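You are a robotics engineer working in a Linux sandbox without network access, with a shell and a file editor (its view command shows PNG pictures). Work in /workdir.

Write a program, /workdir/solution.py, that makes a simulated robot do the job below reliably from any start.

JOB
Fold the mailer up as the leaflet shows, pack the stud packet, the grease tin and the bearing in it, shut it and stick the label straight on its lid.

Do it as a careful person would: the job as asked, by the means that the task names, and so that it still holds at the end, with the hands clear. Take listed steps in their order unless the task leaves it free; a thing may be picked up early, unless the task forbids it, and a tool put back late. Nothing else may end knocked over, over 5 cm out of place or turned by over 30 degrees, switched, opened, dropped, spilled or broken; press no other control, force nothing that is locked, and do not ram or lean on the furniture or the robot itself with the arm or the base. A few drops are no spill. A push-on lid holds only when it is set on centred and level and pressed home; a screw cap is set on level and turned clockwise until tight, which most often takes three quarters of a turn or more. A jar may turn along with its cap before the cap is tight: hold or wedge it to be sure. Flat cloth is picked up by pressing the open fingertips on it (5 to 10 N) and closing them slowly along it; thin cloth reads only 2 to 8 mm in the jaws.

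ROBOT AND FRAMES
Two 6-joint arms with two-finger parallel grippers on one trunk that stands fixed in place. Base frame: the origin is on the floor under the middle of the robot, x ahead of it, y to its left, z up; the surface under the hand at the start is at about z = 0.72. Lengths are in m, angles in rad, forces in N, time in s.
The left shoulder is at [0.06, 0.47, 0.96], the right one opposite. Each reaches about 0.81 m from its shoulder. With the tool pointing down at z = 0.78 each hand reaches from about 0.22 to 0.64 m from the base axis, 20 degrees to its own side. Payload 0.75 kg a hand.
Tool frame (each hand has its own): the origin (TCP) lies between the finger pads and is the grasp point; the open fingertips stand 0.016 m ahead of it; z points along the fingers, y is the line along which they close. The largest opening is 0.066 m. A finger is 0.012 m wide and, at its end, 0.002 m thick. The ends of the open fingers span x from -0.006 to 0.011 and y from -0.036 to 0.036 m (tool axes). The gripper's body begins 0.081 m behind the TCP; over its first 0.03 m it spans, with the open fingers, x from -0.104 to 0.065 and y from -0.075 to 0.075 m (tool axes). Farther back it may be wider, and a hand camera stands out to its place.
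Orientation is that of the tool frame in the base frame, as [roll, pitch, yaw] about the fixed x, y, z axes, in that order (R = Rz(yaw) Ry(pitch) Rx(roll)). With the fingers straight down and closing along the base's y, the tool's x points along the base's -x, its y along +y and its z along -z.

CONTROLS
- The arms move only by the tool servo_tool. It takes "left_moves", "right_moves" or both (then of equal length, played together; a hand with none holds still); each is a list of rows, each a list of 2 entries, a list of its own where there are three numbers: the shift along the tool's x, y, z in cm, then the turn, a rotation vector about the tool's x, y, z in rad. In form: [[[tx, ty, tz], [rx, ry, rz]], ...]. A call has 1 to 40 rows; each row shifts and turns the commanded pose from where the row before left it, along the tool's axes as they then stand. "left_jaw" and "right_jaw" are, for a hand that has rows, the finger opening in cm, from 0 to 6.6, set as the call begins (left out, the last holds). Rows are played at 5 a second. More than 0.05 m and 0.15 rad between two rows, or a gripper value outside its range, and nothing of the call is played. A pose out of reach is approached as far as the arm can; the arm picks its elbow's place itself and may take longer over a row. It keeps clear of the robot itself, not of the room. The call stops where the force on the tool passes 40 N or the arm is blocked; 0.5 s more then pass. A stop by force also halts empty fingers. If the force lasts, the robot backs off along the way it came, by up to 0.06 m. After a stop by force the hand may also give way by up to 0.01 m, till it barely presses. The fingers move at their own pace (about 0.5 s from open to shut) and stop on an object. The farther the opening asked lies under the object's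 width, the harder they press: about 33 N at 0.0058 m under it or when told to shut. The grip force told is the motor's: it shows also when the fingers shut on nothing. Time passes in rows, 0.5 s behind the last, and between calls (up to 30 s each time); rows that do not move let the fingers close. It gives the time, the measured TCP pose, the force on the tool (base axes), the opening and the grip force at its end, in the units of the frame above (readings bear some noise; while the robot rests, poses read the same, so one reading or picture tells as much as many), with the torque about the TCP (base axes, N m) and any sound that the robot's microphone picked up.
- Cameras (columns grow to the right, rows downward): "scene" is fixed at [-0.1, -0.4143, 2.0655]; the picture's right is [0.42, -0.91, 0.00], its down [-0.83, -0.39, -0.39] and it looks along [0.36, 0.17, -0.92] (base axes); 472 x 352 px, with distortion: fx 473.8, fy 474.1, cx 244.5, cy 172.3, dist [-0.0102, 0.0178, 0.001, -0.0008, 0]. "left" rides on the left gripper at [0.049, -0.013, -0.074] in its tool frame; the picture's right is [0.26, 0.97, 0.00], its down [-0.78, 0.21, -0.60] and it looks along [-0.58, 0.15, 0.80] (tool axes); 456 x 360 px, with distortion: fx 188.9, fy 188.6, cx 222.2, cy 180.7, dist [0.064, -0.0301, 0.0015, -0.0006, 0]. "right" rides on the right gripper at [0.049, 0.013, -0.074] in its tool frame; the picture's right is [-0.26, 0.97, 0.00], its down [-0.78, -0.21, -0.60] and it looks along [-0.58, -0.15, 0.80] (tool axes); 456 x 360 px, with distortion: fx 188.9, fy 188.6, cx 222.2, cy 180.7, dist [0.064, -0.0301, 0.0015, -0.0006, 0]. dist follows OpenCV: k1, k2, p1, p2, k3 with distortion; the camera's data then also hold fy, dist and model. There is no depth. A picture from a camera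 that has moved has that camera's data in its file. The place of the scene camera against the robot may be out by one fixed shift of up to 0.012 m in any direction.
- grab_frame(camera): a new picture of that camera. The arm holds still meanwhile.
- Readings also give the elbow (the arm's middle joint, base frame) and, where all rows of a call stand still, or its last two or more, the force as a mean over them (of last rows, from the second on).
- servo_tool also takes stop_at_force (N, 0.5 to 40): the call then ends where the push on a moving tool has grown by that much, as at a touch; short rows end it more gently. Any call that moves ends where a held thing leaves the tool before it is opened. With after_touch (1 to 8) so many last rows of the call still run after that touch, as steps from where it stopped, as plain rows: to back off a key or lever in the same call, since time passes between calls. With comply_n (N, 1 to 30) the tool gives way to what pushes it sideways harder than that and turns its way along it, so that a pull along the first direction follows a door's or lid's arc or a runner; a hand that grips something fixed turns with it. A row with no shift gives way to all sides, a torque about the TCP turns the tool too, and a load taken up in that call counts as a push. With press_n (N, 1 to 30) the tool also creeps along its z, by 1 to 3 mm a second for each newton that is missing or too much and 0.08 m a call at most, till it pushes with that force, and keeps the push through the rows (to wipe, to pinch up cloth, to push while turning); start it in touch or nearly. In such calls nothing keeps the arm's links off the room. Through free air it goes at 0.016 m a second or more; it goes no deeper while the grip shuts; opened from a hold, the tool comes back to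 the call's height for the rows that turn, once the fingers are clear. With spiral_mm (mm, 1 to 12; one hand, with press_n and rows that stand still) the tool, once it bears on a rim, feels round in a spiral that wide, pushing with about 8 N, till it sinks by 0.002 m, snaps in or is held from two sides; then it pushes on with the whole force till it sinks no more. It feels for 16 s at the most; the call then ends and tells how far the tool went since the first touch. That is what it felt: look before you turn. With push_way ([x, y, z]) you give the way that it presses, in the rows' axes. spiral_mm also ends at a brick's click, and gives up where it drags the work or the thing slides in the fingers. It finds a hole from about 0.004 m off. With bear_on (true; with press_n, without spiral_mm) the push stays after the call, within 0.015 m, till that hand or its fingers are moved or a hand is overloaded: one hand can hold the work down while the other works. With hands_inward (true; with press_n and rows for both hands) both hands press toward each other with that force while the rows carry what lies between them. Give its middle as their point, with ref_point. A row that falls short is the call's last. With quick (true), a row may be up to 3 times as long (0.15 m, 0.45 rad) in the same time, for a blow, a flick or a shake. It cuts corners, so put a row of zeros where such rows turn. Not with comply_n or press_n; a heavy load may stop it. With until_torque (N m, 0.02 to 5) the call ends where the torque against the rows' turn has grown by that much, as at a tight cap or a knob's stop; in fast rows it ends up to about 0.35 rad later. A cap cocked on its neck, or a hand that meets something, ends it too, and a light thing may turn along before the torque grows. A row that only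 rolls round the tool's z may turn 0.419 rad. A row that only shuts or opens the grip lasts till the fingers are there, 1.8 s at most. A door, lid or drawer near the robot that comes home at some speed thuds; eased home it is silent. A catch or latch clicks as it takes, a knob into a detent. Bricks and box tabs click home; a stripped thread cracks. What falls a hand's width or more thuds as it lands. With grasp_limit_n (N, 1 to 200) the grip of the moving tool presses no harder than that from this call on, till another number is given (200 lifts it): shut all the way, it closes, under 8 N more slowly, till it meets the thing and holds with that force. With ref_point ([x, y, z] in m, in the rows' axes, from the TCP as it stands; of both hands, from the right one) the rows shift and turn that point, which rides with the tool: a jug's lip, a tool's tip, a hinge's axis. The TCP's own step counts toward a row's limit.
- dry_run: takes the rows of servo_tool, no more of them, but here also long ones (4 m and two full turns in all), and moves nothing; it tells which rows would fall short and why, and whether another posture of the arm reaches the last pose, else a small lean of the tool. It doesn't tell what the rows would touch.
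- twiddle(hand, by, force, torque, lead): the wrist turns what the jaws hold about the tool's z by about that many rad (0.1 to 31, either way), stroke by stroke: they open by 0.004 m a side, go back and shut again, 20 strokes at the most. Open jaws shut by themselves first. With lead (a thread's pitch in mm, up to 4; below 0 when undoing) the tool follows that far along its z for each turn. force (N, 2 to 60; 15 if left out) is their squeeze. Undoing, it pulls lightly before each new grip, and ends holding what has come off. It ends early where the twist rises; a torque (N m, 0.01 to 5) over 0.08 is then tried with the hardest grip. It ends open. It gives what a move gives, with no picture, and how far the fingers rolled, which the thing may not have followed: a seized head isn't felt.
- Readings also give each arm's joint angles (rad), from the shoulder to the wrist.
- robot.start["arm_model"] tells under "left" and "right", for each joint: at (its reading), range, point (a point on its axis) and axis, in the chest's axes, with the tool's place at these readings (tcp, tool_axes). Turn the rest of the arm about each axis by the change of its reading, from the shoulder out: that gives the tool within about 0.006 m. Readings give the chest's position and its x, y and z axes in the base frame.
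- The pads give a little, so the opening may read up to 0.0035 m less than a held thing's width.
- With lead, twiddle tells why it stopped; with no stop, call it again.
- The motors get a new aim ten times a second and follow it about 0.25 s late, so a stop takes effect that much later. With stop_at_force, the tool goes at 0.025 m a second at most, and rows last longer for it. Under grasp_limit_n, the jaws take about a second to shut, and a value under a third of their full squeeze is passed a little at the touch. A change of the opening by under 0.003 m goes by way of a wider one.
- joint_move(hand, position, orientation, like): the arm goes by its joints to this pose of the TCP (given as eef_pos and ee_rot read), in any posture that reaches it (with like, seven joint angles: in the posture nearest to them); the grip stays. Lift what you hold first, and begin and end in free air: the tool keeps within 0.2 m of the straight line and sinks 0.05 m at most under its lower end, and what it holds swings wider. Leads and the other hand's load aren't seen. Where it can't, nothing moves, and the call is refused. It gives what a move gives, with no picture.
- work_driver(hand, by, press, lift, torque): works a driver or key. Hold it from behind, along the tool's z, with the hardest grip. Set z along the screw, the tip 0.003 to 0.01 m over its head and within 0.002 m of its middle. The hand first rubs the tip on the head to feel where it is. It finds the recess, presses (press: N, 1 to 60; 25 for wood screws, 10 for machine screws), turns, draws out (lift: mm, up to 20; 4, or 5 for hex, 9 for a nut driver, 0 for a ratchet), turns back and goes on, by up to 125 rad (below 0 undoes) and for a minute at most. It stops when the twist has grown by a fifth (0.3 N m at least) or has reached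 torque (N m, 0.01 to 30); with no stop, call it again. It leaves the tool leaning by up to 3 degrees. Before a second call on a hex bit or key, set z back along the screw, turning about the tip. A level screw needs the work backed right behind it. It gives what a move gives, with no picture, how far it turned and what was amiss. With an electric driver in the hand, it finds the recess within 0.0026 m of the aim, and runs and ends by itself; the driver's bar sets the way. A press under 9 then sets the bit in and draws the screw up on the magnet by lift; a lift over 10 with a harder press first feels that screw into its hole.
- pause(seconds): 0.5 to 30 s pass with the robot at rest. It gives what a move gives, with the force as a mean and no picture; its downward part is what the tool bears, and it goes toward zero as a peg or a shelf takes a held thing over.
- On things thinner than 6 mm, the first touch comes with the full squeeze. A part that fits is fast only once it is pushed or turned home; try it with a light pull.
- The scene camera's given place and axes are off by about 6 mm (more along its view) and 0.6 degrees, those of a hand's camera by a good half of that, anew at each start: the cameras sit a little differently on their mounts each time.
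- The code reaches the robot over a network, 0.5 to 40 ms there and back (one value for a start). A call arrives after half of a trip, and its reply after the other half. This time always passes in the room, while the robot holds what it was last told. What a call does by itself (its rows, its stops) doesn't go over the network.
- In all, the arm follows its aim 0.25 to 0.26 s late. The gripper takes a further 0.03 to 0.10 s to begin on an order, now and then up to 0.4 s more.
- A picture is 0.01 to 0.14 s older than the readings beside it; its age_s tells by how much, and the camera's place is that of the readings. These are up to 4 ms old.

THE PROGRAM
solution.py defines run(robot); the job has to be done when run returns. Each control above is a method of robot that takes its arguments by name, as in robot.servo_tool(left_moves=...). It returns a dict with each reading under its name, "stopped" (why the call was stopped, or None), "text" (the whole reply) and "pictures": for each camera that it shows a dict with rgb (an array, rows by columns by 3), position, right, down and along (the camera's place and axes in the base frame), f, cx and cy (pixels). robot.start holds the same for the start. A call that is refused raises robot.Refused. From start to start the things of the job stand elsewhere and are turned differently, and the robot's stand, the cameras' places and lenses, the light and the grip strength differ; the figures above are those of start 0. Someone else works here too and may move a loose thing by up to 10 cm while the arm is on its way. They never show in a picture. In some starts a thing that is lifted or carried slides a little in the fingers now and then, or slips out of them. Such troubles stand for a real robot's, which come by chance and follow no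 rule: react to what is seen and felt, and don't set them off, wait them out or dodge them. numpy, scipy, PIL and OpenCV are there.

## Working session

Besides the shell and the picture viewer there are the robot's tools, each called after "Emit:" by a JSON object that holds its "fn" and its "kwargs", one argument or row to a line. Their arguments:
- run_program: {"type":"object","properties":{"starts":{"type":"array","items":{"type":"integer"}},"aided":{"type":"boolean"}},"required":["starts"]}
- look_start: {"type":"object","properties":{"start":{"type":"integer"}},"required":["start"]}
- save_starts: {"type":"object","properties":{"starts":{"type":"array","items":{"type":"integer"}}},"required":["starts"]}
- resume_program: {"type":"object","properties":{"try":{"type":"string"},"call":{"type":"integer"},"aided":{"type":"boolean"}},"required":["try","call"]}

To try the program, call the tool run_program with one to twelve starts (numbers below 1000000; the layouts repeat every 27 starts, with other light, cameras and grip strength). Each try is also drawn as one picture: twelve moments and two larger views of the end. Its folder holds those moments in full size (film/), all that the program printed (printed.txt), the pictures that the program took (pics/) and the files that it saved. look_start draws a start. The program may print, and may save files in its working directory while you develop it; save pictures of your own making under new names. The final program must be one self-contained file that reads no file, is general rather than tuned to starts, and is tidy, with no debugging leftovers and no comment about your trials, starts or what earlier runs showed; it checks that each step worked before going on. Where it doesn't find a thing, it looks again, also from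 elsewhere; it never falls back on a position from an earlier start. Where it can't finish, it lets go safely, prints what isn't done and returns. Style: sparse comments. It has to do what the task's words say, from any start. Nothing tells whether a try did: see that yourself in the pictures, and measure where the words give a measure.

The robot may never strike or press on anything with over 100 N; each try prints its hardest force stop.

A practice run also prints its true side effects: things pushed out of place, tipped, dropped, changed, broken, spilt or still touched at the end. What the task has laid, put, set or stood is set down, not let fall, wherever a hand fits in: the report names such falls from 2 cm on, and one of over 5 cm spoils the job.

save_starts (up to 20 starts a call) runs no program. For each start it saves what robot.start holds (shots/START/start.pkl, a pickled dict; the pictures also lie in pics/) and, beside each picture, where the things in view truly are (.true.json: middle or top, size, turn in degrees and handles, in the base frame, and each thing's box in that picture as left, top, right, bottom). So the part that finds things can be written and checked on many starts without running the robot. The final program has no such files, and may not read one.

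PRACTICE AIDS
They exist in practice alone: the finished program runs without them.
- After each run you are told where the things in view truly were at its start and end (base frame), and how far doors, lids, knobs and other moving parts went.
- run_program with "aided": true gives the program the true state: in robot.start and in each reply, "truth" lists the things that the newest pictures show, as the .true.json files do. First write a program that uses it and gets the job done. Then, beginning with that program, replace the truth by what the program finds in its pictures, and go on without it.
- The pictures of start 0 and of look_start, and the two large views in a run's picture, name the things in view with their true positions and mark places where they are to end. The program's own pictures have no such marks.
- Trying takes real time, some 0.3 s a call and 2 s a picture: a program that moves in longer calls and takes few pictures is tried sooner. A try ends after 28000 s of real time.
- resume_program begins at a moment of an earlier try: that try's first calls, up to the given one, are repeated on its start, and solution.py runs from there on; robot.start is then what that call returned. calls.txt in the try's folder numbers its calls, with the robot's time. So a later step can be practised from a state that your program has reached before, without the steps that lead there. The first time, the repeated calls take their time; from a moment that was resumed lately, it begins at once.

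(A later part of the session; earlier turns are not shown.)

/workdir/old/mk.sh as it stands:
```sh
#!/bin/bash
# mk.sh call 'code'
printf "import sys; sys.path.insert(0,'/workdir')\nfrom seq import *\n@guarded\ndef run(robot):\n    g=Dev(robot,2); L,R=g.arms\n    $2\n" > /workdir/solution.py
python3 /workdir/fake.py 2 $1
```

```bash
cd /workdir && cat runs/111_start68/calls.txt | cut -c1-400; ls runs/111_start68/pics; cat src/a_core.py
```

```text
1 0.8 s servo_tool
2 1.5 s servo_tool
3 2.7 s servo_tool
4 3.4 s servo_tool
5 4.2 s joint_move
6 5.2 s servo_tool
7 5.9 s servo_tool
8 6.7 s joint_move
9 10.5 s servo_tool
000_left.json
000_left.png
000_right.json
000_right.png
000_scene.json
000_scene.png
"""Fold the mailer, pack it, shut it and label it.

Lengths are in mm and z counts from the table top. A hand's pose is
(x, y, z, lean_x, lean_y, spin, push_x, push_y, push_z): where its fingertips are, how far the
fingers lean from straight down and are turned about the vertical, in degrees, and the force in N
with which they are to push. The mailer's axes are u along its length and v from front to back.
"""
from contextlib import suppress
from copy import copy
from itertools import product

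import cv2
import numpy as np
from scipy.ndimage import gaussian_filter1d
from scipy.optimize import least_squares
from scipy.spatial.distance import cdist

TABLE = 720.0
STAND_X, STAND_Z, WALL_X = 177.0, 113.0, 650.0
TIP = np.array([2.5, 0.0, 16.0])
JOINTS = [0, 1, 3, 4, 5, 6]
FRICTION = np.array([5.0, 11.0, 7.5, 3.5, 3.0, 5.0]) / 1000
STIFFNESS = np.array([100, 250, 240, 50, 150, 40]) * 1000.0
DOWN = np.diag([-1.0, 1.0, -1.0])
U, V, Z = np.eye(3)
# Spread of an arm's errors: joint zeros, base shift and tilt, link lengths, camera shift and turn.
SPREAD = np.r_[[0.015] * 3, [0.05] * 3, [5.0] * 3, [0.006] * 2, [3.0] * 2, [4.0] * 3, [0.006] * 3]
# Boxes round one half of the hand, from its fingertips: rail, camera, bracket and wrist.
HAND = np.array([[(-24, 0, -120), (18, 75, -97)], [(0, 0, -110), (63, 23, -84)], [(-110, 0, -146), (0, 22, -94)], [(-30, 0, -240), (30, 35, -120)]])


class Failed(Exception):
    pass


class Slipped(Failed):
    pass


def turn(vector):
    return cv2.Rodrigues(np.asarray(vector, float))[0]


def turn_of(rotation):
    skew = np.array([rotation[2, 1] - rotation[1, 2], rotation[0, 2] - rotation[2, 0], rotation[1, 0] - rotation[0, 1]])
    if np.trace(rotation) > 2.9999:
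        return skew / 2
    return cv2.Rodrigues(np.ascontiguousarray(rotation))[0].ravel()


def frame(position=(0, 0, 0), rotation=np.eye(3)):
    result = np.eye(4)
    result[:3, :3], result[:3, 3] = rotation, position
    return result


def flat(x, y, yaw):
    return frame((x, y, 0), turn((0, 0, np.radians(yaw))))


def nudge(six):
    return frame(six[:3], turn(six[3:]))


def inverse(a):
    return frame(-a[:3, 3] @ a[:3, :3], a[:3, :3].T)


def carry(a, points):
    return np.asarray(points, float) @ a[:3, :3].T + a[:3, 3]


def heading(degrees):
    return np.array([np.cos(np.radians(degrees)), np.sin(np.radians(degrees))])


def bearing(vector):
    return np.degrees(np.arctan2(vector[1], vector[0]))


def wrap(degrees, period=360):
    return (degrees + period / 2) % period - period / 2


def pose_frame(pose):
    lean_x, lean_y, spin = np.radians(pose[3:6])
    return frame(pose[:3], turn((lean_y, -lean_x, 0)) @ turn((0, 0, spin)) @ DOWN)


def full(pose):
    return np.r_[pose, np.zeros(9 - len(pose))]


def shifted(pose, *by):
    return full(pose) + full(by)


def raised(pose, by):
    return shifted(pose, 0, 0, by)


def backed(pose, by):
    return shifted(pose, *(-by * pose_frame(pose)[:3, 2]))


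def poses(path):
    return [full(pose) for pose in ([path] if np.isscalar(path[0]) else path)]


def pushing(pose, *force):
    return np.r_[pose[:6], force]


def frame_pose(a, near):
    """The pose of a fingertip frame, with the spin that lies nearest to near."""
    lean = a[:2, 2] * np.arccos(np.clip(-a[2, 2], -1, 1)) / max(np.hypot(*a[:2, 2]), 1e-9)
    spin = bearing(-turn((-lean[1], lean[0], 0)) @ a[:3, 0])
    return np.r_[a[:3, 3], np.degrees(lean), near + wrap(spin - near), 0, 0, 0]


def swing(point, axis, degrees):
    rotation = turn(np.asarray(axis) * np.radians(degrees))
    return frame(point - rotation @ point, rotation)


def swung(pose, point, axis, degrees):
    return frame_pose(swing(point, axis, degrees) @ pose_frame(pose), pose[5])


def placed(place, pose):
    """A pose given in the axes of a thing at place = (x, y, yaw), in the table's axes."""
    a, pose = flat(*place), full(pose)
    return np.r_[carry(a, pose[:3]), a[:2, :2] @ pose[3:5], pose[5] + place[2], a[:3, :3] @ pose[6:]]


def relative(place, pose):
    return placed((*inverse(flat(*place))[:2, 3], -place[2]), pose)


def clearance(pose, points, opening=66):
    """How far the hand with its tapering fingers stays from these points."""
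    x, y, z = carry(inverse(pose_frame(pose)), points).T
    local, out = np.c_[x, abs(y), z][:, None], abs(y) - opening / 2
    fingers = np.max([0.14 * z - 5 - x, x - np.minimum(5.5 - 0.4 * z, 33), -out, out - np.minimum(2 - 0.44 * z, 28), z, -97 - z], 0)
    return min(fingers.min(), np.maximum(HAND[:, 0] - local, local - HAND[:, 1]).max(-1).min())


def mirrored(pose):
    return full(pose) * (-1, 1, 1, -1, 1, -1, -1, 1, 1) + full((0, 0, 0, 0, 0, 180))


def squared(axes):
    u, _, v = np.linalg.svd(np.array(axes).T)
    return u @ v


def camera_frame(picture):
    return frame(np.array(picture["position"]) * 1000 - (0, 0, TABLE), squared([picture[key] for key in ("right", "down", "along")]))


class Arm:
    """One arm's kinematics, its calibrated errors and what it was last told."""

    def __init__(self, name, start):
        model = start["arm_model"][name]
        chest = np.array(start["chest position"]) * 1000 - (0, 0, TABLE)
        self.name = name
        self.side = -1 if name == "left" else 1
        self.zero = np.array(model["at"])[JOINTS]
        self.limits = np.array(model["range"])[JOINTS]
        self.points = np.array(model["point"])[JOINTS] * 1000 + chest
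        axes = np.array(model["axis"])[JOINTS]
        self.axes = axes / np.linalg.norm(axes, axis=1)[:, None]
        self.home = frame(np.array(model["tcp"]) * 1000 + chest, squared(model["tool_axes"]))
        self.errors = np.zeros(len(SPREAD))
        self.read(start)
        self.restart()
        self.mount = inverse(self.reading) @ camera_frame(start["pictures"][name])

    def chain(self, q):
        a, points, axes = np.eye(4), [], []
        for point, axis, angle in zip(self.points, self.axes, q - self.zero):
            points.append(carry(a, point))
            axes.append(a[:3, :3] @ axis)
            rotation = turn(axis * angle)
            a = a @ frame(point - rotation @ point, rotation)
        return a @ self.home, np.array(points), np.array(axes)

    def tool(self, q, errors=None):
        """Where the tool truly is at these joint readings."""
        e = self.errors if errors is None else errors
        a, p, _ = self.chain(q + e[:6])
        a[:3, 3] += (e[11] * (p[2] - p[1]) + e[12] * (p[4] - p[2])) / 300 - p[1]
        return frame(p[1] + e[6:9], turn((e[9], e[10], 0))) @ a

    def solve(self, goal, q, errors=None):
        q = q.copy()
        for _ in range(40):
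            a = self.tool(q, errors)
            miss = np.r_[goal[:3, 3] - a[:3, 3], 300 * turn_of(goal[:3, :3] @ a[:3, :3].T)]
            if np.abs(miss).max() < 0.03:
                break
            _, points, axes = self.chain(q)
            jacobian = np.hstack([np.cross(axes, a[:3, 3] - points), 300 * axes])
            step = np.linalg.solve(jacobian @ jacobian.T + 20 * np.eye(6), jacobian @ miss)
            q = np.clip(q + step / max(1, np.abs(step).max() / 0.3), *self.limits.T)
        return q, np.abs(miss).max()

    def joints_for(self, pose, q):
        return self.solve(pose_frame(pose) @ frame(-TIP), q)

    def overreach(self, pose):
        return np.linalg.norm(backed(pose, 216)[:3] - self.points[1]) - 594

    def drawn_in(self, pose):
        """The pose, brought toward the shoulder if it lies near the end of the arm's reach."""
        return shifted(pose, *(heading(bearing(self.points[1] - pose[:3])) * max(self.overreach(pose) + 10, 0)))

    def sag(self, q, push):
        """How far the joints yield to the arm's weight and to the hand's push."""
        a, p, axes = self.chain(q)
        wrist = np.cross(axes, p[4] - p)[:, 2]
        tool = np.cross(axes, a[:3, 3] - p)
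        return (wrist * (0, 25, 34, 0, 0, 0) + tool[:, 2] * (0, 16, 6, 20, 0, 0)) * 1e-6 + tool @ push / STIFFNESS

    def read(self, reply):
        roll, pitch, yaw = reply[self.name + "_ee_rot"]
        rotation = turn((0, 0, yaw)) @ turn((0, pitch, 0)) @ turn((roll, 0, 0))
        self.reading = frame(np.array(reply[self.name + "_eef_pos"]) * 1000 - (0, 0, TABLE), rotation)
        angles = np.array(reply[self.name + "_joint angles"])[JOINTS]
        self.q = self.solve(self.reading, angles, 0 * SPREAD)[0]
        self.force = np.array(reply[self.name + "_ft_force"])
        self.opening = reply[self.name + "_opening"] * 1000

    def restart(self):
        """Take the measured pose as the commanded one."""
        self.command = self.reading
        self.aim_q = self.q
        self.way = np.zeros(6)
        self.trim = np.zeros(6)
        self.aim = self.pose()

    def pose(self):
        return frame_pose(self.tool(self.q) @ frame(TIP), np.degrees(self.side * (self.q[0] - self.q[5])))

    def lag(self):
        return np.linalg.norm((self.pose() - self.aim)[:3])

    def step_to(self, pose, q):
        """The step of the command that brings the soft joints to q, leading them by their sag and friction."""
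        self.trim *= np.exp(-np.abs(q - self.aim_q) / 0.2)
        self.way = np.clip(self.way + (q - self.aim_q) / 0.001, -1, 1)
        self.aim, self.aim_q = pose, q
        before = self.command
        self.command = self.chain(q + self.sag(q, pose[6:]) + FRICTION * self.way + self.trim)[0]
        return inverse(before) @ self.command


class Hands:
    """Moves both arms along paths of poses."""

    def __init__(self, robot):
        self.robot = robot
        self.left, self.right = self.arms = [Arm(name, robot.start) for name in ("left", "right")]
        self.reply = robot.start
        self.clicks = 0

    def call(self, control, **arguments):
        try:
            self.reply = getattr(self.robot, control)(**arguments)
        except self.robot.Refused as reason:
            raise Failed(reason) from None
        self.clicks += "click" in str(self.reply.get("heard"))
        for arm in self.arms:
            arm.read(self.reply)
        return self.reply

    def other(self, arm):
        return self.left if arm is self.right else self.right

    def plan(self, paths, pace):
        """Poses and joints row by row, in step for all the arms given."""
        plans = {arm: [(arm.aim, arm.aim_q)] for arm in paths}
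        for leg in range(max(map(len, paths.values()))):
            ends = {arm: (plans[arm][-1][0], path[min(leg, len(path) - 1)]) for arm, path in paths.items()}
            count = max(max(np.linalg.norm((b - a)[:3]) / pace, np.linalg.norm((b - a)[3:6]) / 6.5, 1) for a, b in ends.values())
            for arm, (a, b) in ends.items():
                for pose in np.linspace(a, b, int(np.ceil(count)) + 1)[1:]:
                    q, miss = arm.joints_for(pose, plans[arm][-1][1])
                    if miss > 2 or q[4] < 0.15:
                        raise Failed(f"the {arm.name} hand can't reach {np.round(pose[:6])}")
                    plans[arm].append((pose, q))
        return {arm: rows[1:] for arm, rows in plans.items()}

    def admits(self, arm, path):
        """Whether the robot would follow this path without meeting its own body."""
        twin = copy(arm)
        steps = [twin.step_to(*target) for target in self.plan({arm: poses(path)}, 60)[arm]]
        rows = [[(step[:3, 3] / 10).tolist(), turn_of(step[:3, :3]).tolist()] for step in steps]
        return "short" not in self.robot.dry_run(**{arm.name + "_moves": rows})["text"]

    def move(self, paths, pace=30, jaws=None, **options):
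        """Follow the paths at pace mm a row. Tells whether a stop that was asked for ended it."""
        jaws = jaws or {}
        plans = self.plan({arm: poses(paths.get(arm, arm.aim)) for arm in [*paths, *jaws]}, pace)
        options.update({arm.name + "_jaw": min(opening, 66) / 10 for arm, opening in jaws.items()})
        rows = {arm: [] for arm in plans}
        for targets in zip(*plans.values()):
            travel = max(np.abs(q - arm.aim_q).max() for arm, (_, q) in zip(plans, targets))
            steps = [arm.step_to(*target) for arm, target in zip(plans, targets)]
            steps = [(step[:3, 3] / 10, turn_of(step[:3, :3])) for step in steps]
            parts = 1 + int(max(max(np.linalg.norm(t) / 4.9, np.linalg.norm(r) / 0.148, travel / 0.17) for t, r in steps))
            for arm, (t, r) in zip(plans, steps):
                rows[arm] += [[(t @ turn(r * k / parts) / parts).tolist(), (r / parts).tolist()] for k in range(parts)]
        for first in range(0, max(map(len, rows.values())), 40):
            reply = self.call("servo_tool", **options, **{arm.name + "_moves": rows[arm][first:first + 40] for arm in rows})
            if reply["stopped"] or "short" in reply["text"]:
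                for arm in plans:
                    arm.restart()
                if reply["stopped"] and "stop_at_force" in options:
                    return True
                reason = reply["stopped"] or "a hand fell short of its aim"
                raise Slipped(reason) if "left the tool" in reason else Failed(reason)
        return False

    def settle(self, arm, within=0.8, tries=3):
        """Trim the command until the fingertips are at their aim."""
        for _ in range(tries):
            if arm.lag() < within:
                break
            miss = arm.aim_q - arm.q
            wrong = np.abs(miss) > (0.001, 0.001, 0.0015, 0.003, 0.003, 0.01)
            arm.trim += miss * (wrong & (miss * arm.way > 0))
            arm.way = np.where(wrong, np.sign(miss), arm.way)
            self.move({arm: arm.aim})

    def anchor(self, arm, pose):
        """Go to a pose by an absolute order, so that the commanded pose is known."""
        q = self.plan({arm: [full(pose)]}, 60)[arm][-1][1]
        goal = arm.chain(q)[0]
        angles = [np.arctan2(goal[2, 1], goal[2, 2]), -np.arcsin(goal[2, 0]), np.arctan2(goal[1, 0], goal[0, 0])]
        self.call("joint_move", hand=arm.name, position=((goal[:3, 3] + (0, 0, TABLE)) / 1000).tolist(),
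                  orientation=[float(a) for a in angles], like=np.insert(q, 2, 0).tolist())
        arm.restart()
        if not self.reply["stopped"]:
            arm.command, arm.aim, arm.aim_q = goal, full(pose), q
```

```bash
cd /workdir && cat src/c_bench.py src/g_job.py
```

```text
from b_sight import *

VIEWS = [(220, 20, 140, -50, 20, 70), (70, -50, 190, -30, -20, 80), (120, -20, 60, -40, -30, 110), (130, -50, 120, -40, 0, 220),
         (145, 5, 80, -48, -26, 210), (210, 0, 80, 0, 30, 210), (140, 120, 130, 0, 10, 260), (180, 100, 170, 20, 20, 190)]
WATCH, FROM_FRONT, FROM_LOW = (190, 0, 150, -20, 0, 180), (120, -70, 170, -14, 12, 140), (180, 0, 100, -68, 0, 180)
STATION, NEAR_STATION, LID_STATION = np.array([(380.0, 10, -90), (320, 44, -90), (386, 58, -90)])
HEIGHTS = {"label": 75}
STAND = np.vstack([grid([x], np.arange(-700, 701, 10), z)[0] for x, z in [(STAND_X - 15 * k, STAND_Z) for k in range(6)] + [(STAND_X, z) for z in (53, 73, 93)]])


class Bench(Hands):
    """The hands with their cameras, and what is known of the things on the table."""

    def __init__(self, robot):
        super().__init__(robot)
        self.mailer = Mailer((330, -100, -90))
        self.station = STATION
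        self.places, self.sightings, self.things = [], [], {}

    def shoot(self, *arms):
        self.move({arm: [arm.aim] * 2 for arm in arms})
        return [Shot(self.robot.grab_frame(camera=arm.name)["pictures"][arm.name], arm) for arm in arms]

    def work(self, paths, pace=30, jaws=None, place=None, **options):
        """Follow paths in the mailer's axes. They are written for the right hand; the left takes their mirror image."""
        place = self.mailer.place if place is None else place
        self.move({arm: [placed(place, p if arm is self.right else mirrored(p)) for p in poses(path)] for arm, path in paths.items()}, pace, jaws, **options)

    def go(self, arm, path, pace=30, jaw=None, **options):
        self.work({arm: path}, pace, None if jaw is None else {arm: jaw}, **options)

    def both(self, path, pace=30, jaw=None, **options):
        self.work(dict.fromkeys(self.arms, path), pace, None if jaw is None else dict.fromkeys(self.arms, jaw), **options)

    def grip(self, arm, opening, limit=200):
        self.move({}, jaws={arm: opening}, grasp_limit_n=limit)

    def wait(self, seconds):
        self.call("pause", seconds=seconds)

    def adjust(self, sightings):
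        """Fit the arms' errors and the blank's places to the sightings."""
        count = len(SPREAD)

        def unpack(state):
            return dict(zip(self.arms, state[:2 * count].reshape(2, -1) * SPREAD)), state[2 * count:].reshape(-1, 3)

        def misfit(state):
            errors, places = unpack(state)
            misses = []
            for shot, series, camera, weight in sightings:
                a = inverse(flat(*places[series]) @ camera) @ shot.camera(errors[shot.arm])
                misses.append(weight @ np.r_[a[:3, 3], turn_of(a[:3, :3])])
            return np.r_[np.ravel(misses), state[:2 * count]]

        state = np.r_[self.left.errors / SPREAD, self.right.errors / SPREAD, np.ravel(self.places)]
        for scale in (30, 3):
            state = least_squares(misfit, state, loss="soft_l1", f_scale=scale, x_scale="jac", max_nfev=15).x
        errors, places = unpack(state)
        self.places, self.mailer.place = list(places), places[-1]
        for arm in self.arms:
            arm.errors = errors[arm]
        return misfit(state)

    def align(self, shift):
        for arm in self.arms:
            arm.errors[6] += shift
        self.mailer.place = self.mailer.place + (shift, 0, 0)

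    def calibrate(self, place, lift):
        """Picture the flat blank from many sides to learn where the hands truly are."""
        known = [arm.errors for arm in self.arms]
        for higher in (0, 25, 50):
            shots = []
            for view in VIEWS:
                self.both(raised(view, lift + higher), place=place)
                shots += self.shoot(*self.arms)
            self.mailer.locate(shots)
            series, rough = len(self.places), []
            self.places.append(self.mailer.place)
            for shot in shots:
                alone = Mailer(self.mailer.place)
                alone.hunt([shot], 54, 12, 6)
                rough.append((shot, alone.sighting(shot, (16, 10, 6, 3))))
            self.adjust(self.sightings + [(shot, series, *seen) for shot, seen in rough if seen])
            fine = [(shot, series, *seen) for shot in shots if (seen := self.mailer.sighting(shot, (5, 3, 3)))]
            if all(sum(shot.arm is arm for shot, *_ in fine) >= 5 for arm in self.arms):
                self.sightings += fine
                self.adjust(self.sightings)
                self.align(STAND_X - stand_edge(shots))
                return
            self.left.errors, self.right.errors = known
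        raise Failed("the flat mailer wasn't seen well enough")

    def begin(self):
        for arm in self.arms:
            self.anchor(arm, shifted(arm.aim, 0, 0, max(10, 240 - arm.aim[2])))
        self.both((220, 0, 260, 0, 0, 90), jaw=66, place=(320, -90, -90))
        self.calibrate((320, -90, -90), 60)

    def look(self, *hinges, among=({},), arms=None, views=()):
        """Find the mailer again, with the angles of its hinges; those named may be far from what was expected."""
        arms, mailer = arms or self.arms, self.mailer
        for span, lift in ((16, 0), (120, 0), (120, 70)):
            x, y, yaw = mailer.place
            place, shots = (np.clip(x, 280, 400), np.clip(y, -200, 200), yaw if abs(yaw + 90) < 15 else -90), []
            try:
                for view in (*views, WATCH):
                    self.work(dict.fromkeys(arms, [raised(WATCH, lift), raised(view, lift)]), jaws=dict.fromkeys(arms, 66), place=place)
                    shots += self.shoot(*arms)
            except Failed:
                if len(arms) == 1:
                    raise
                self.recover()
                continue
            mailer.hunt(shots, span, span / 4)
            mailer.gauge(shots, among)
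            for hinge in hinges:
                mailer.gauge(shots, [{hinge: angle} for angle in range(-5, 126, 5)])
            if mailer.fit(shots, [name for name, angle in mailer.folds.items() if (angle or name in hinges) and name not in mailer.fixed]) > 0.6:
                return shots
        raise Failed("the mailer wasn't found")

    def notice(self, shot, name, xs, ys):
        """Note where a thing shows. A grazing view counts only if it shows the thing clearly elsewhere."""
        height = HEIGHTS.get(name, 17)
        score, place = spot(shot, name, xs, ys, frame(height * Z))
        ray = shot.camera()[:3, 3] - (*place[:2], height)
        slant = np.hypot(*ray[:2]) / ray[2]
        if score > 0.7 and (slant < 1.5 or np.linalg.norm((place - self.things.get(name, 0))[:2]) > 3 + 5 * slant):
            self.things[name] = place
        return score > 0.7

    def notice_again(self, shot, name):
        return self.notice(shot, name, *(self.things[name][:2, None] + (-120, 120)))

    def survey(self, names, views, xs, ys):
        """Look down from one place after another until all these things have been seen."""
        for x, y, z in views:
            arm = self.left if y > 0 else self.right
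            self.travel(arm, (x, y, z, 0, 0, 0))
            shot, = self.shoot(arm)
            names = [name for name in names if not self.notice(shot, name, xs, np.clip((y - 250, y + 250), *ys))]
            if not names:
                return
        raise Failed(f"the {names[0]} wasn't found")

    def route(self, arm, pose):
        """A path to the pose that passes over all that stands on the table."""
        top = max(np.vstack(self.mailer.bodies())[:, 2].max() + 20, 110)
        return [arm.drawn_in(backed(p, max(top - p[2], 0) / max(-pose_frame(p)[2, 2], 0.8))) for p in (arm.aim, pose)] + [full(pose)]

    def retire(self, arm):
        self.move({arm: self.route(arm, (330, -300 * arm.side, 200, 0, 0, 0))})

    def travel(self, arm, pose, jaw=66):
        other = self.other(arm)
        if other.side * other.aim[1] > -180 and arm.side * (pose[1] - other.aim[1]) > -300:
            self.retire(other)
        self.move({arm: self.route(arm, pose)}, jaws={arm: jaw})

    def recover(self):
        """Let go and draw both hands back into free air."""
        for arm in self.arms:
            with suppress(Failed):
                self.grip(arm, arm.opening + 14)
        for arm in self.arms:
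            for way in (backed, raised):
                with suppress(Failed):
                    self.move({arm: arm.drawn_in(way(pushing(arm.aim, 0, 0, 0), np.clip(240 - arm.aim[2], 0, 50)))}, 12)
            with suppress(Failed):
                self.anchor(arm, arm.drawn_in(raised(arm.aim, 10)))

    def achieve(self, what, step, done, tries=3):
        """Repeat a step until done() sees that it has worked."""
        for _ in range(tries):
            try:
                step()
            except Failed:
                self.recover()
            if done():
                return
        raise Failed(what)
from f_label import *


class Job(Packer, Labeller):
    def prepare(self):
        self.begin()
        self.find_label()
        self.clear_table()
        self.look()
        self.bring_to(STATION)
        self.calibrate(self.station, 0)

    def fold(self):
        self.raise_walls()
        self.fold_ears(self.right)
        self.fold_ears(self.left)
        self.lock_side(self.right, self.hold_ears)
        self.lock_side(self.left, self.hold_side)
        self.fold_flaps()


def run(robot):
    job = Job(robot)
    steps = {"making room": job.prepare, "folding": job.fold, "packing": job.pack, "shutting": job.shut, "labelling": job.label}
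    try:
        for name in list(steps):
            steps[name]()
            del steps[name]
    except Failed as reason:
        print(f"Not done: {', '.join(steps)} ({reason}).")
        job.recover()
    with suppress(Failed):
        job.both(raised(WATCH, 50), jaw=66, place=job.station)
```

View /workdir/runs/111_start68/film.png

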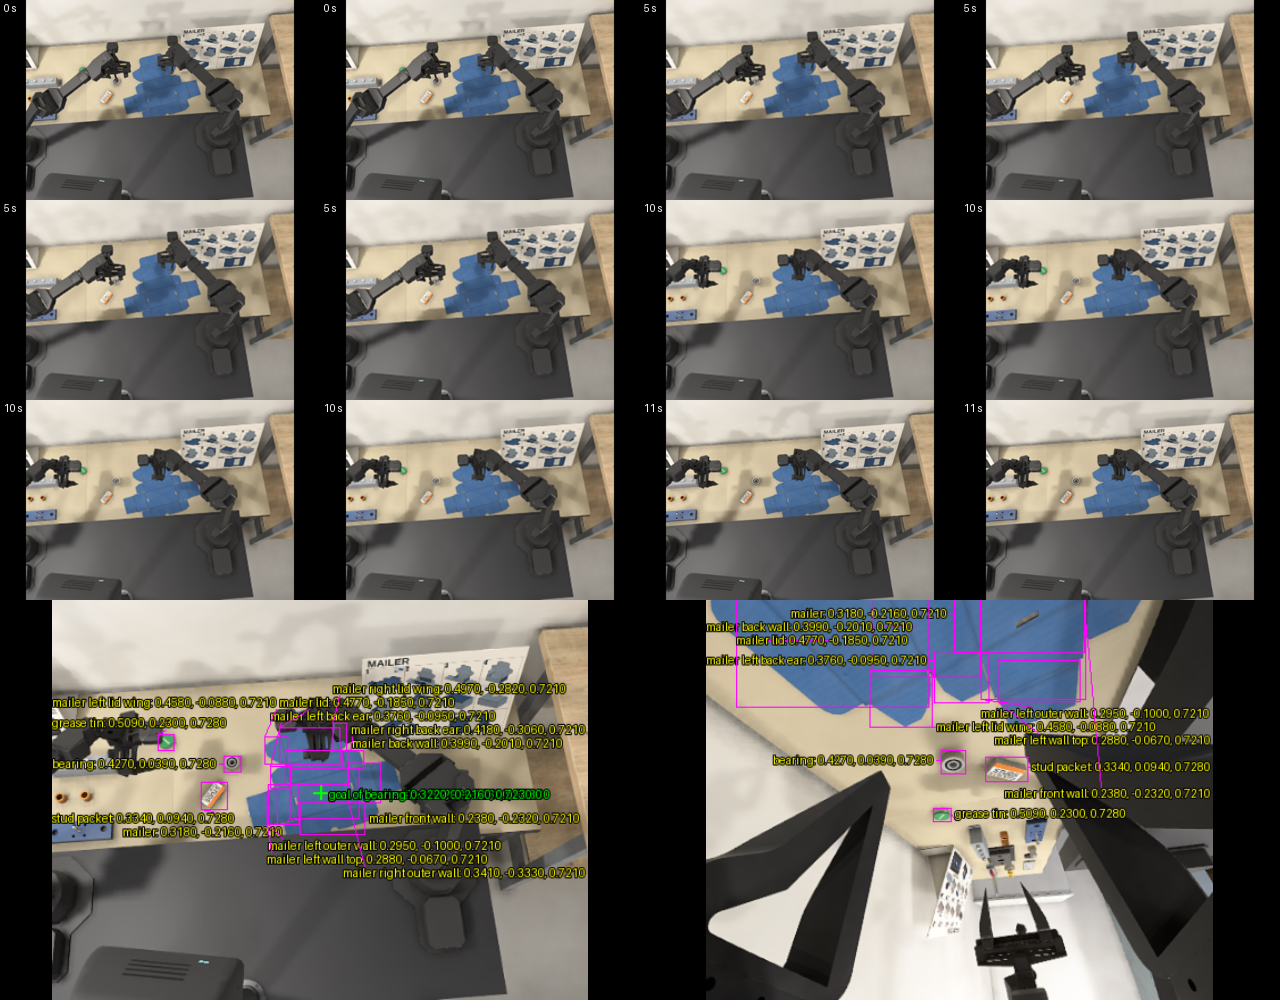

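```bash
cd /workdir && cat pl.py; for s in 62 117 111 109 99 78 85 86 87 92 93; do echo $s $(grep joint_move runs/111_start$s/calls.txt | awk '{print $1}'); done; grep -n pause runs/111_start93/calls.txt; echo; grep -n pause runs/111_start86/calls.txt; echo; grep -n pause runs/111_start92/calls.txt
```

```text
import glob,json,re,sys
run,a,b=sys.argv[1],int(sys.argv[2]),int(sys.argv[3])
L=[l for l in open(f'runs/{run}/calls.txt')]; G=[(int(l.split()[0]),l.split()[1]) for l in L if 'grab_frame' in l]
P=sorted(glob.glob(f'runs/{run}/pics/*.png'),key=lambda p:int(re.findall(r'(\d+)_[a-z]+\.png',p)[0])); P=[p for p in P if '/000_' not in p]
G=G[len(G)-len(P):]
for g,p in zip(G,P):
    if a<=g[0]<=b:
        m=json.load(open(p[:-4]+'.json')); print(*g,p.split('/')[-1],[round(v*1000) for v in m['position']],[round(v,2) for v in m['along']])
62 1 2
117 1 2
111 1 2
109 1 2
99 1 2
78 1 2 75 78
85 1 2
86 1 2
87 1 2
92 1 2
93 1 2 692 695 739 742 786 789
165:165 266.4 s pause
210:210 377.8 s pause
234:234 431.9 s pause
240:240 452.2 s pause
253:253 479.2 s pause
259:259 499.2 s pause
427:427 788.7 s pause
447:447 830.1 s pause
477:477 887.0 s pause
502:502 929.6 s pause
545:545 1009.1 s pause
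639:639 1181.1 s pause
771:771 1434.6 s pause

175:175 289.4 s pause
220:220 401.6 s pause
244:244 455.7 s pause
250:250 475.5 s pause
263:263 501.9 s pause
269:269 522.3 s pause
456:456 833.4 s pause
476:476 874.8 s pause
506:506 929.8 s pause
531:531 973.0 s pause
583:583 1064.5 s pause
693:693 1275.0 s pause
708:708 1308.7 s pause

163:163 264.0 s pause
208:208 375.2 s pause
232:232 428.9 s pause
238:238 449.3 s pause
251:251 475.8 s pause
257:257 496.2 s pause
427:427 785.9 s pause
447:447 826.3 s pause
477:477 881.8 s pause
502:502 924.2 s pause
529:529 971.5 s pause
574:574 1055.4 s pause
589:589 1088.8 s pause
```

View /workdir/runs/111_start93/film.png

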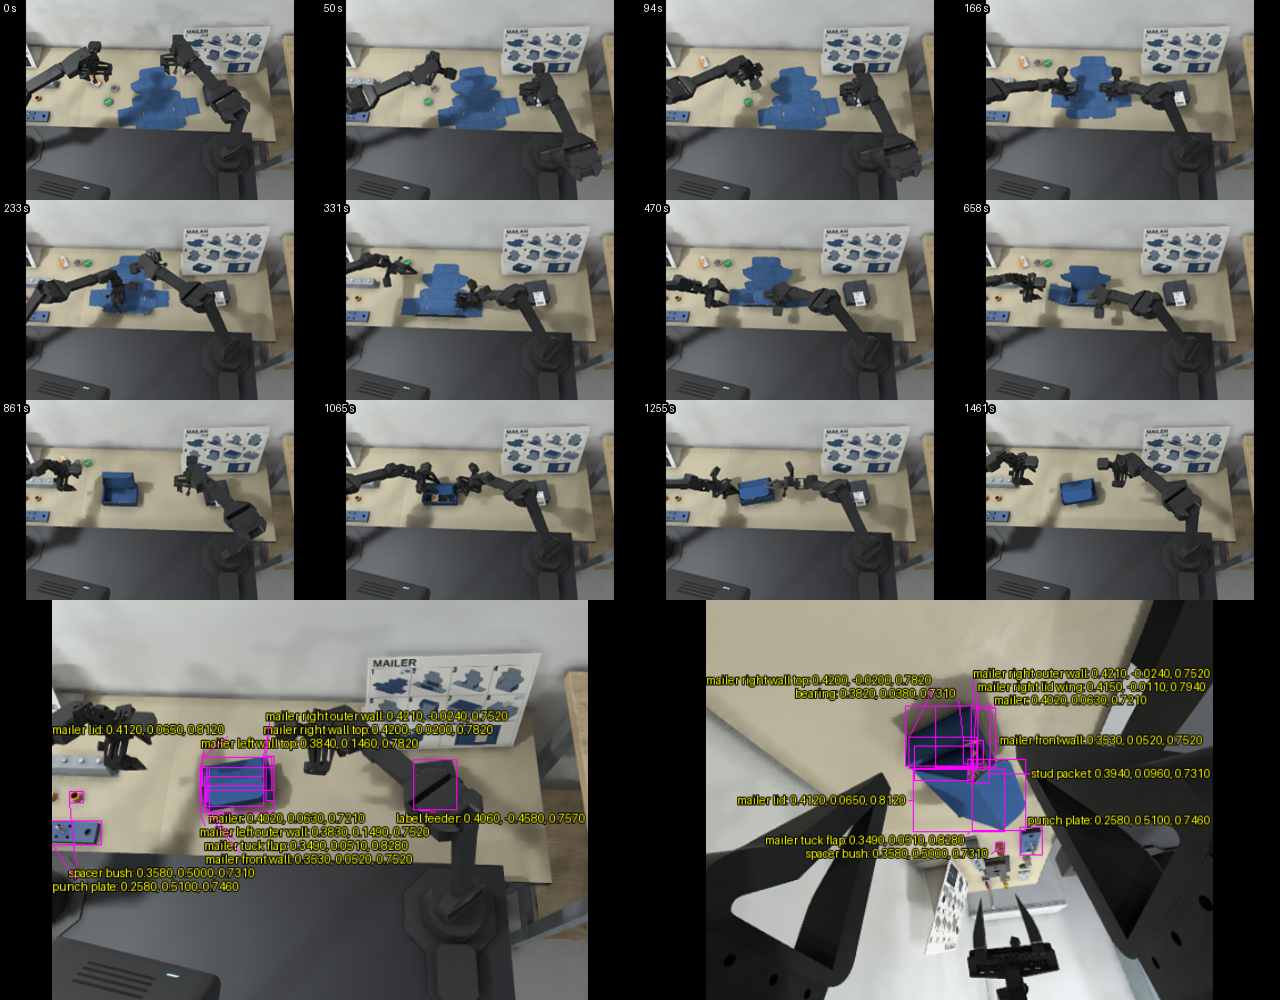

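View /workdir/runs/111_start86/film.png

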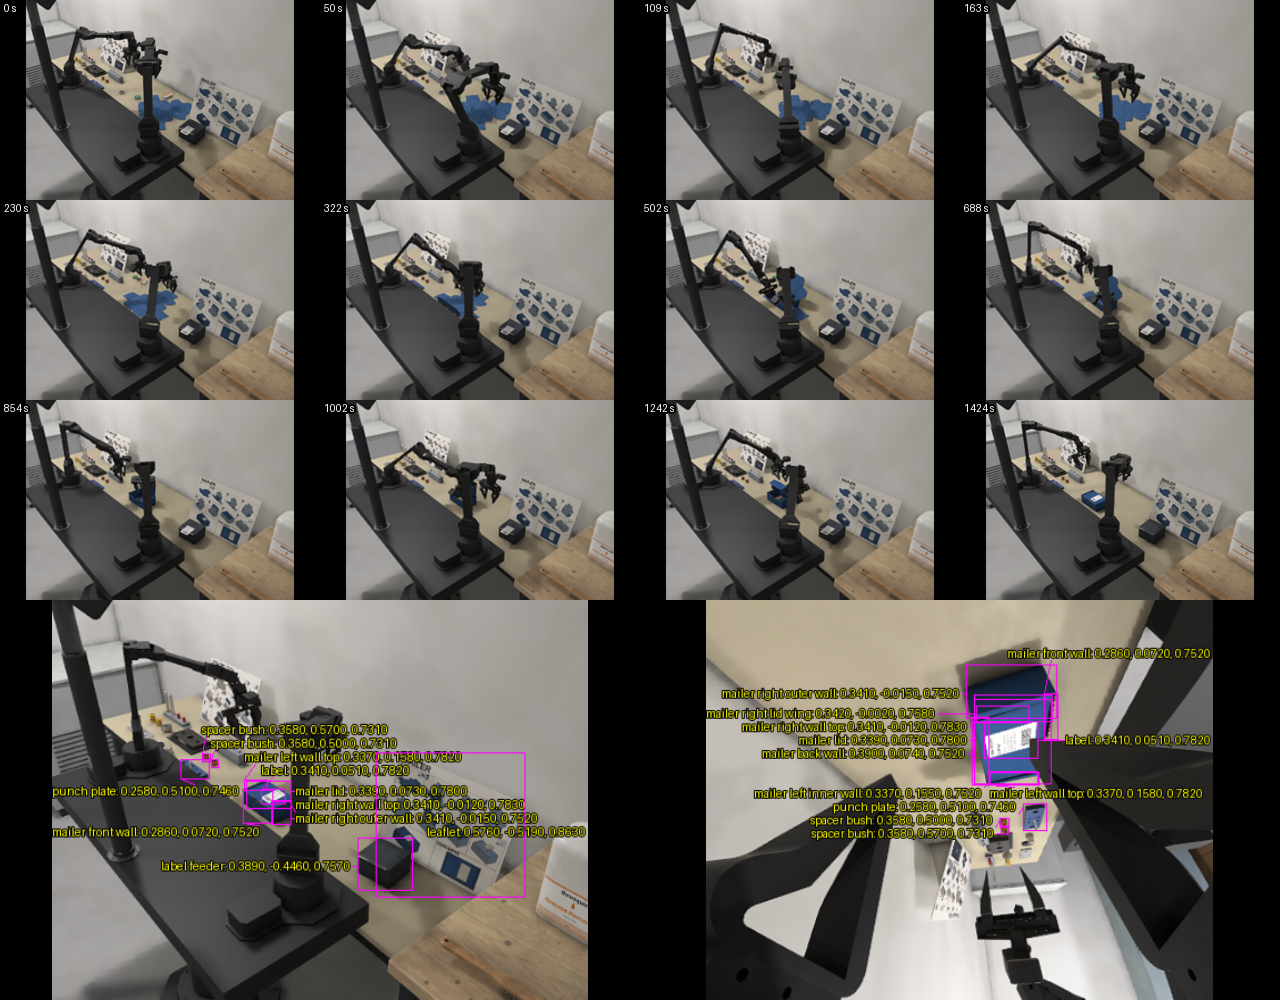

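```bash
cd /workdir && python3 pl.py 111_start93 500 790; echo; python3 pl.py 111_start86 530 715; cat mk.sh; cat dev1.py
```

```text
509 940.5 559_left.png [335, 68, 927] [-0.2, -0.17, -0.97]
513 947.0 563_left.png [367, 318, 938] [0.18, -0.82, -0.54]
514 947.1 564_right.png [367, -207, 940] [0.19, 0.81, -0.56]
525 972.9 576_left.png [339, 71, 928] [-0.2, -0.16, -0.97]
529 979.4 580_left.png [377, 319, 939] [0.16, -0.83, -0.54]
530 979.4 581_right.png [364, -206, 940] [0.21, 0.8, -0.56]
534 989.0 585_left.png [592, 346, 910] [-0.29, -0.41, -0.87]
537 992.2 588_left.png [601, 351, 844] [-0.29, -0.41, -0.87]
540 994.7 591_left.png [605, 354, 820] [-0.28, -0.41, -0.87]
551 1015.9 603_left.png [341, 64, 928] [-0.2, -0.17, -0.97]
555 1022.4 607_left.png [371, 315, 939] [0.18, -0.82, -0.55]
556 1022.5 608_right.png [376, -209, 939] [0.19, 0.81, -0.56]
563 1041.6 615_left.png [371, 338, 809] [0.21, -0.95, 0.24]
564 1041.6 616_right.png [368, -234, 805] [0.14, 0.98, 0.17]
567 1046.1 619_left.png [370, 316, 942] [0.19, -0.82, -0.54]
568 1046.2 620_right.png [374, -209, 939] [0.18, 0.81, -0.56]
596 1092.5 649_left.png [376, 333, 817] [0.2, -0.95, 0.26]
597 1092.5 650_right.png [376, -219, 831] [0.14, 0.96, 0.24]
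600 1097.0 653_left.png [374, 315, 950] [0.19, -0.83, -0.52]
601 1097.1 654_right.png [381, -207, 966] [0.2, 0.84, -0.49]
615 1133.5 669_left.png [346, 342, 815] [0.26, -0.93, 0.25]
616 1133.5 670_right.png [388, -208, 832] [0.08, 0.97, 0.25]
619 1138.0 673_left.png [344, 325, 948] [0.24, -0.82, -0.52]
620 1138.1 674_right.png [387, -197, 967] [0.15, 0.85, -0.5]
644 1193.0 699_left.png [338, 342, 815] [0.3, -0.92, 0.25]
645 1193.0 700_right.png [400, -206, 832] [0.05, 0.97, 0.24]
648 1197.6 703_left.png [334, 324, 948] [0.28, -0.81, -0.52]
649 1197.6 704_right.png [399, -194, 968] [0.12, 0.85, -0.51]
663 1235.7 718_left.png [337, 347, 814] [0.34, -0.91, 0.25]
664 1235.7 719_right.png [429, -197, 837] [0.0, 0.97, 0.24]
667 1240.3 722_left.png [337, 328, 948] [0.31, -0.8, -0.52]
668 1240.3 723_right.png [424, -185, 970] [0.09, 0.86, -0.5]
682 1278.2 738_left.png [330, 348, 815] [0.39, -0.89, 0.25]
683 1278.2 739_right.png [451, -192, 836] [-0.05, 0.97, 0.24]
686 1282.7 742_left.png [328, 329, 948] [0.35, -0.77, -0.52]
687 1282.8 743_right.png [446, -179, 970] [0.04, 0.86, -0.51]
698 1297.4 754_left.png [323, 350, 811] [0.4, -0.89, 0.23]
699 1297.4 755_right.png [446, -201, 807] [-0.06, 0.98, 0.17]
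702 1301.9 758_left.png [325, 329, 944] [0.36, -0.76, -0.54]
703 1302.0 759_right.png [446, -181, 938] [0.0, 0.82, -0.57]
716 1339.0 773_left.png [322, 350, 810] [0.4, -0.88, 0.23]
717 1339.1 774_right.png [447, -202, 806] [-0.07, 0.98, 0.17]
720 1343.6 777_left.png [323, 330, 944] [0.36, -0.76, -0.54]
721 1343.6 778_right.png [446, -179, 939] [0.0, 0.82, -0.57]
745 1382.8 802_left.png [394, 362, 810] [0.18, -0.95, 0.24]
746 1382.8 803_right.png [379, -207, 806] [0.16, 0.97, 0.17]
749 1387.2 806_left.png [389, 342, 943] [0.17, -0.82, -0.54]
750 1387.2 807_right.png [385, -183, 939] [0.19, 0.81, -0.56]
776 1446.0 834_left.png [339, 337, 814] [0.37, -0.89, 0.26]
777 1446.1 835_right.png [452, -206, 839] [-0.02, 0.97, 0.24]
780 1450.6 838_left.png [339, 319, 948] [0.34, -0.78, -0.52]
781 1450.6 839_right.png [447, -194, 970] [0.07, 0.86, -0.51]

538 983.1 590_left.png [348, 71, 930] [-0.17, -0.12, -0.98]
542 989.5 594_left.png [381, 326, 939] [0.13, -0.81, -0.57]
543 989.6 595_right.png [378, -209, 939] [0.18, 0.85, -0.5]
554 1015.0 607_left.png [360, 71, 929] [-0.18, -0.11, -0.98]
558 1021.4 611_left.png [392, 325, 938] [0.12, -0.81, -0.57]
559 1021.5 612_right.png [384, -208, 941] [0.19, 0.85, -0.5]
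567 1034.6 620_left.png [379, 329, 940] [0.13, -0.81, -0.57]
568 1034.7 621_right.png [378, -204, 940] [0.18, 0.85, -0.5]
572 1044.4 625_left.png [593, 379, 912] [-0.29, -0.37, -0.88]
575 1047.5 628_left.png [601, 383, 845] [-0.29, -0.37, -0.88]
578 1050.1 631_left.png [604, 386, 822] [-0.29, -0.37, -0.88]
589 1071.0 643_left.png [357, 76, 929] [-0.18, -0.12, -0.98]
593 1077.5 647_left.png [387, 330, 940] [0.13, -0.81, -0.57]
594 1077.5 648_right.png [384, -204, 939] [0.18, 0.85, -0.5]
601 1096.7 655_left.png [386, 345, 809] [0.14, -0.96, 0.24]
602 1096.8 656_right.png [389, -234, 806] [0.19, 0.96, 0.2]
605 1101.3 659_left.png [388, 330, 940] [0.13, -0.81, -0.57]
606 1101.3 660_right.png [385, -204, 940] [0.17, 0.85, -0.5]
632 1144.9 687_left.png [386, 344, 817] [0.13, -0.96, 0.25]
633 1145.0 688_right.png [397, -223, 831] [0.2, 0.94, 0.27]
636 1149.5 691_left.png [385, 330, 946] [0.14, -0.82, -0.56]
637 1149.5 692_right.png [391, -203, 967] [0.2, 0.88, -0.43]
651 1185.5 707_left.png [378, 354, 816] [0.13, -0.96, 0.26]
652 1185.5 708_right.png [390, -213, 833] [0.2, 0.94, 0.27]
655 1190.0 711_left.png [377, 340, 947] [0.14, -0.82, -0.55]
656 1190.1 712_right.png [384, -191, 968] [0.2, 0.88, -0.43]
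669 1225.6 725_left.png [371, 353, 817] [0.15, -0.96, 0.25]
670 1225.6 726_right.png [398, -212, 831] [0.18, 0.95, 0.27]
673 1230.1 729_left.png [372, 340, 947] [0.16, -0.82, -0.56]
674 1230.2 730_right.png [389, -192, 967] [0.19, 0.88, -0.43]
698 1286.4 755_left.png [372, 354, 816] [0.15, -0.95, 0.26]
699 1286.5 756_right.png [398, -210, 831] [0.18, 0.95, 0.27]
702 1291.0 759_left.png [371, 342, 946] [0.16, -0.82, -0.55]
703 1291.0 760_right.png [390, -192, 967] [0.18, 0.88, -0.43]
712 1318.7 770_left.png [332, 356, 816] [0.15, -0.95, 0.25]
713 1318.8 771_right.png [354, -211, 829] [0.18, 0.95, 0.26]
#!/bin/bash
printf "import sys; sys.path.insert(0,'/workdir')\nfrom dev1 import *\n@guarded\ndef run(g):\n    $1\n" > /workdir/solution.py
"""dev harness: logging, truth comparison and checkpoints around the real classes"""
import sys,pickle,re,os,glob,json,traceback,time,importlib,copy; sys.path.insert(0,'/workdir/src')
TOP=sorted(glob.glob('/workdir/src/[a-z]_*.py'))[-1].split('/')[-1][:-3]
globals().update(vars(importlib.import_module(TOP))|{'__name__':'dev1'})
import copy
np.set_printoptions(suppress=True,precision=1,linewidth=200)
def f(v,d=0): return '('+' '.join(f'{x:z.{d}f}' for x in v)+')'
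NAMES={'front':'front wall','back':'back wall','lid':'lid','tuck':'tuck flap'}
for s_,w_ in ((1,'right'),(-1,'left')):
    for k_,n_ in (('front ear','front ear'),('back ear','back ear'),('wing','lid wing'),('outer','outer wall'),('top','wall top'),('inner','inner wall')): NAMES[k_,s_]=w_+' '+n_
short=lambda n:''.join(w[0] for w in n.split())
Base=globals().get('Job',Folder)
class Tap:
    def __init__(s,robot): s.r=robot; s.start=robot.start; s.Refused=robot.Refused; s.n=0; s.T={}; s.new={}; s.note(robot.start)
    def note(s,r): s.new={t['name']:t for t in r.get('truth',[])}; s.T.update(s.new); [t.update(n=s.n) for t in s.new.values()]
    def __getattr__(s,k):
        def call(**a):
            s.n+=1; r=getattr(s.r,k)(**a); s.note(r); return r
        return call
class Dev(Base):
    G=np.zeros(2); cheat=False
    def __init__(s,robot):
        sys.stdout=open('out.txt','w',buffering=1); s.log=open('log.txt','w',buffering=1); s.shown={}; tap=Tap(robot)
        if robot.start['time']<.5: super().__init__(tap)
        s.robot=tap
    def save(s,name):
        d={k:v for k,v in vars(s).items() if k not in ('robot','log','reply','last')}
        for sh,*_ in s.sightings: sh.rgb=sh.card=None
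        print('ck',s.robot.n,name,file=s.log)
        pickle.dump((d,s.robot.n,s.robot.T),open(f'ck_{s.robot.n:04d}_{name}.pkl','wb'))
    def load(s,run,call):
        d,s.robot.n,T=pickle.load(open(glob.glob(f'/workdir/runs/{run}*/ck_{call:04d}_*.pkl')[0],'rb')); vars(s).update(d); s.reply=s.robot.start; s.robot.T={**T,**s.robot.T}; s.shown={}
    def adopt(s,run,call):
        s.load(run,call); s.robot.T={}; s.robot.note(s.robot.start)
        for a in s.arms: a.read(s.robot.start); a.restart()
        for a in s.arms: s.anchor(a,a.drawn_in(raised(a.aim,10)))
    def say(s,*a): print(*a); print(*a,file=s.log)
    def true(s,n):
        t=s.robot.T.get(n); return np.r_[np.array(t['centre'][:2])*1000+s.G,t['yaw']] if t else np.full(3,np.nan)
    def changes(s):
        o=[]
        if 'mailer' in s.robot.new:
            d=relative(s.mailer.place,np.r_[s.true('mailer')[:2],0,0,0,s.true('mailer')[2]])[[0,1,5]]; d[2]=wrap(d[2]); t=s.robot.T['mailer']['tilt']; o.append('M'+f(d)+(f't{t}' if t else ''))
        for n,t in sorted(s.robot.new.items()):
            if 'now' in t and n.startswith('mailer') and abs(t['now']-s.shown.get(n,0))>1.5: s.shown[n]=t['now']; o.append(short(n[7:])+f"={t['now']:.0f}")
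        for n in WIDTHS:
            if (t:=s.robot.new.get(n)) and np.abs(np.subtract(p:=(*np.array(t['centre'])*1000,t['yaw']/2,t['tilt']),s.shown.get(n,0))).max()>3: s.shown[n]=p; o.append(n[:2]+f((*p[:2],p[2]-720,t['yaw']))+(f"t{t['tilt']}" if t['tilt'] else ''))
        return ' '.join(o)
    def call(s,control,**k):
        r=super().call(control,**k); B=s.mailer.place
        print(f"#{s.robot.n}",*[f"{a.name[0].upper()}{f(relative(B,a.aim)[:3])} e{f((relative(B,a.pose())-relative(B,a.aim))[:3])} F{f(a.force@flat(*B)[:3,:3])}"+(f" o{a.opening:.0f}" if .5<a.opening<65 else '') for a in s.arms if a.name+'_moves' in k],s.changes(),r.get('heard') or '',file=s.log)
        if r['stopped'] or 'short' in r['text']: s.say(f'  !#{s.robot.n}',(r['stopped'] or r['text'][r['text'].find('short')-60:])[:150])
        return r
    def adjust(s,sg):
        r=super().adjust(sg); n=len(sg)*6; print('  adjust',len(sg),'rms',round(float(np.sqrt(np.mean(r[:n]**2))),2),'prior',round(float(np.sqrt(np.mean(r[n:]**2))),2),s.changes(),file=s.log); return r
    def calibrate(s,*a):
        super().calibrate(*a); s.G=np.nan_to_num(s.G+(s.mailer.place-s.true('mailer'))[:2]); s.say('cal',f(s.mailer.place,1),'gauge',f(s.G,1))
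    def shoot(s,*a):
        r=super().shoot(*a); s.last=getattr(s,'last',[])[-5:]+r; return r
    def dump(s,kind,n,*extra):
        S=[copy.copy(x) for x in s.last[-n:]]
        for x in S: x.given=x.camera(); x.arm=None; x.rgb=np.float16(x.rgb); x.card=np.int8(x.card)
        pickle.dump((S,s.robot.T,set(s.robot.new),s.G,*extra),open(f'{kind}_{s.robot.n:04d}.pkl','wb'))
    def look(s,*h,**k):
        before=copy.deepcopy(s.mailer); m=s.mailer; SH.clear(); n0=s.robot.n
        try: r=super().look(*h,**k)
        except Failed:
            if not s.cheat: raise
            r=s.last
        finally:
            s.dump('look',len(k.get('arms') or s.arms)*(1+len(k.get('views',()))),before,h); T={n:t['now'] if (t:=s.robot.T.get('mailer '+w)) and t['n']>n0+1 else np.nan for n,w in NAMES.items()}; old=getattr(s,'told',dict.fromkeys(T,0)); s.told={n:m.folds[n] if np.isnan(T[n]) else T[n] for n in T}
            s.say(f'look#{s.robot.n} t{s.reply["time"]:.0f}',f(SH,2),f(m.place),'e'+f(wrap(m.place-s.true('mailer'))),*[f'{short(NAMES[n])} {s.told[n]:.0f}'+'?'*int(np.isnan(T[n]))+(f'/{m.folds[n]:.0f}' if abs(T[n]-m.folds[n])>3 else '') for n in T if n in h or abs(T[n]-m.folds[n])>7 or abs(s.told[n]-old[n])>4])
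        if s.cheat:
            m.folds.update({n:a for n,a in T.items() if abs(a-m.folds[n])>4})
            if np.abs(wrap(m.place-s.true('mailer'))).max()>3: m.place=s.true('mailer')
        s.save('look'); return r
    def notice(s,shot,name,*a):
        r=super().notice(shot,name,*a)
        if r:
            e=wrap(s.things[name]-s.true(name))[:3 if name in YAWS else 2]; print('notice',name,f(s.things[name]),f(e),f(SC[-1:],2),file=s.log)
            if np.abs(e).max()>15: s.say('  notice',name,f(s.things[name]),'e',f(e))
        return r
    def peek(s): s.robot.grab_frame(camera='right')
    def glance(s,arm):
        r=super().glance(arm)
        if arm.aim[2]<50: s.dump('low',1,s.things,arm.aim)
        return r
    def close_in(s,arm,n,g,wary):
        r=super().close_in(arm,n,g,wary)
        if not r: s.say(f'  again#{s.robot.n}',n,f(s.things[n]))
        return r
    def rel(s,n):
        t=s.robot.T.get(n)
        return n[:2]+f(relative(s.true('mailer'),np.r_[s.true(n)[:2],t['centre'][2]*1000-720,0,0,t['yaw']])[[0,1,2,5]])+(f"t{t['tilt']}" if t['tilt'] else '') if t else ''
    def packed(s,n):
        r=super().packed(n); s.say('  packed',n,r,*[s.rel(k) for k in WIDTHS]); return r
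    def label_on(s,p):
        r=super().label_on(p); s.dump('label',1,p,s.mailer); s.say(f'label#{s.robot.n}',r,s.rel('label'),s.robot.T.get('label',{}).get('foot_top_z','')); return r
    def park(s,n):
        super().park(n); s.say(f'  parked#{s.robot.n}',n,f(s.things[n])); s.save('park')
    def recover(s):
        e=sys.exc_info()[1]; s.say(f'RECOVER#{s.robot.n}',repr(e)[:150],[x.name+':'+str(x.lineno) for x in traceback.extract_tb(e.__traceback__) if x.name not in ('go','work','move','achieve','<lambda>')] if e else ''); super().recover()
SH=[]; Mailer.fixed=frozenset()
def _spy(cls,name,fn):
    old=getattr(cls,name)
    def new(*a,**k): r=old(*a,**k); fn(r); return r
    setattr(cls,name,new)
_spy(Mailer,'fit',SH.append)
import c_bench; SC=[]; _spy(c_bench,'spot',lambda r:SC.append(r[0]))
def guarded(fn):
    def run(robot):
        g=Dev(robot)
        try: fn(g)
        except Exception as e: g.say('EXC',repr(e),[(x.name,x.lineno) for x in traceback.extract_tb(e.__traceback__)][1:])
    return run
```

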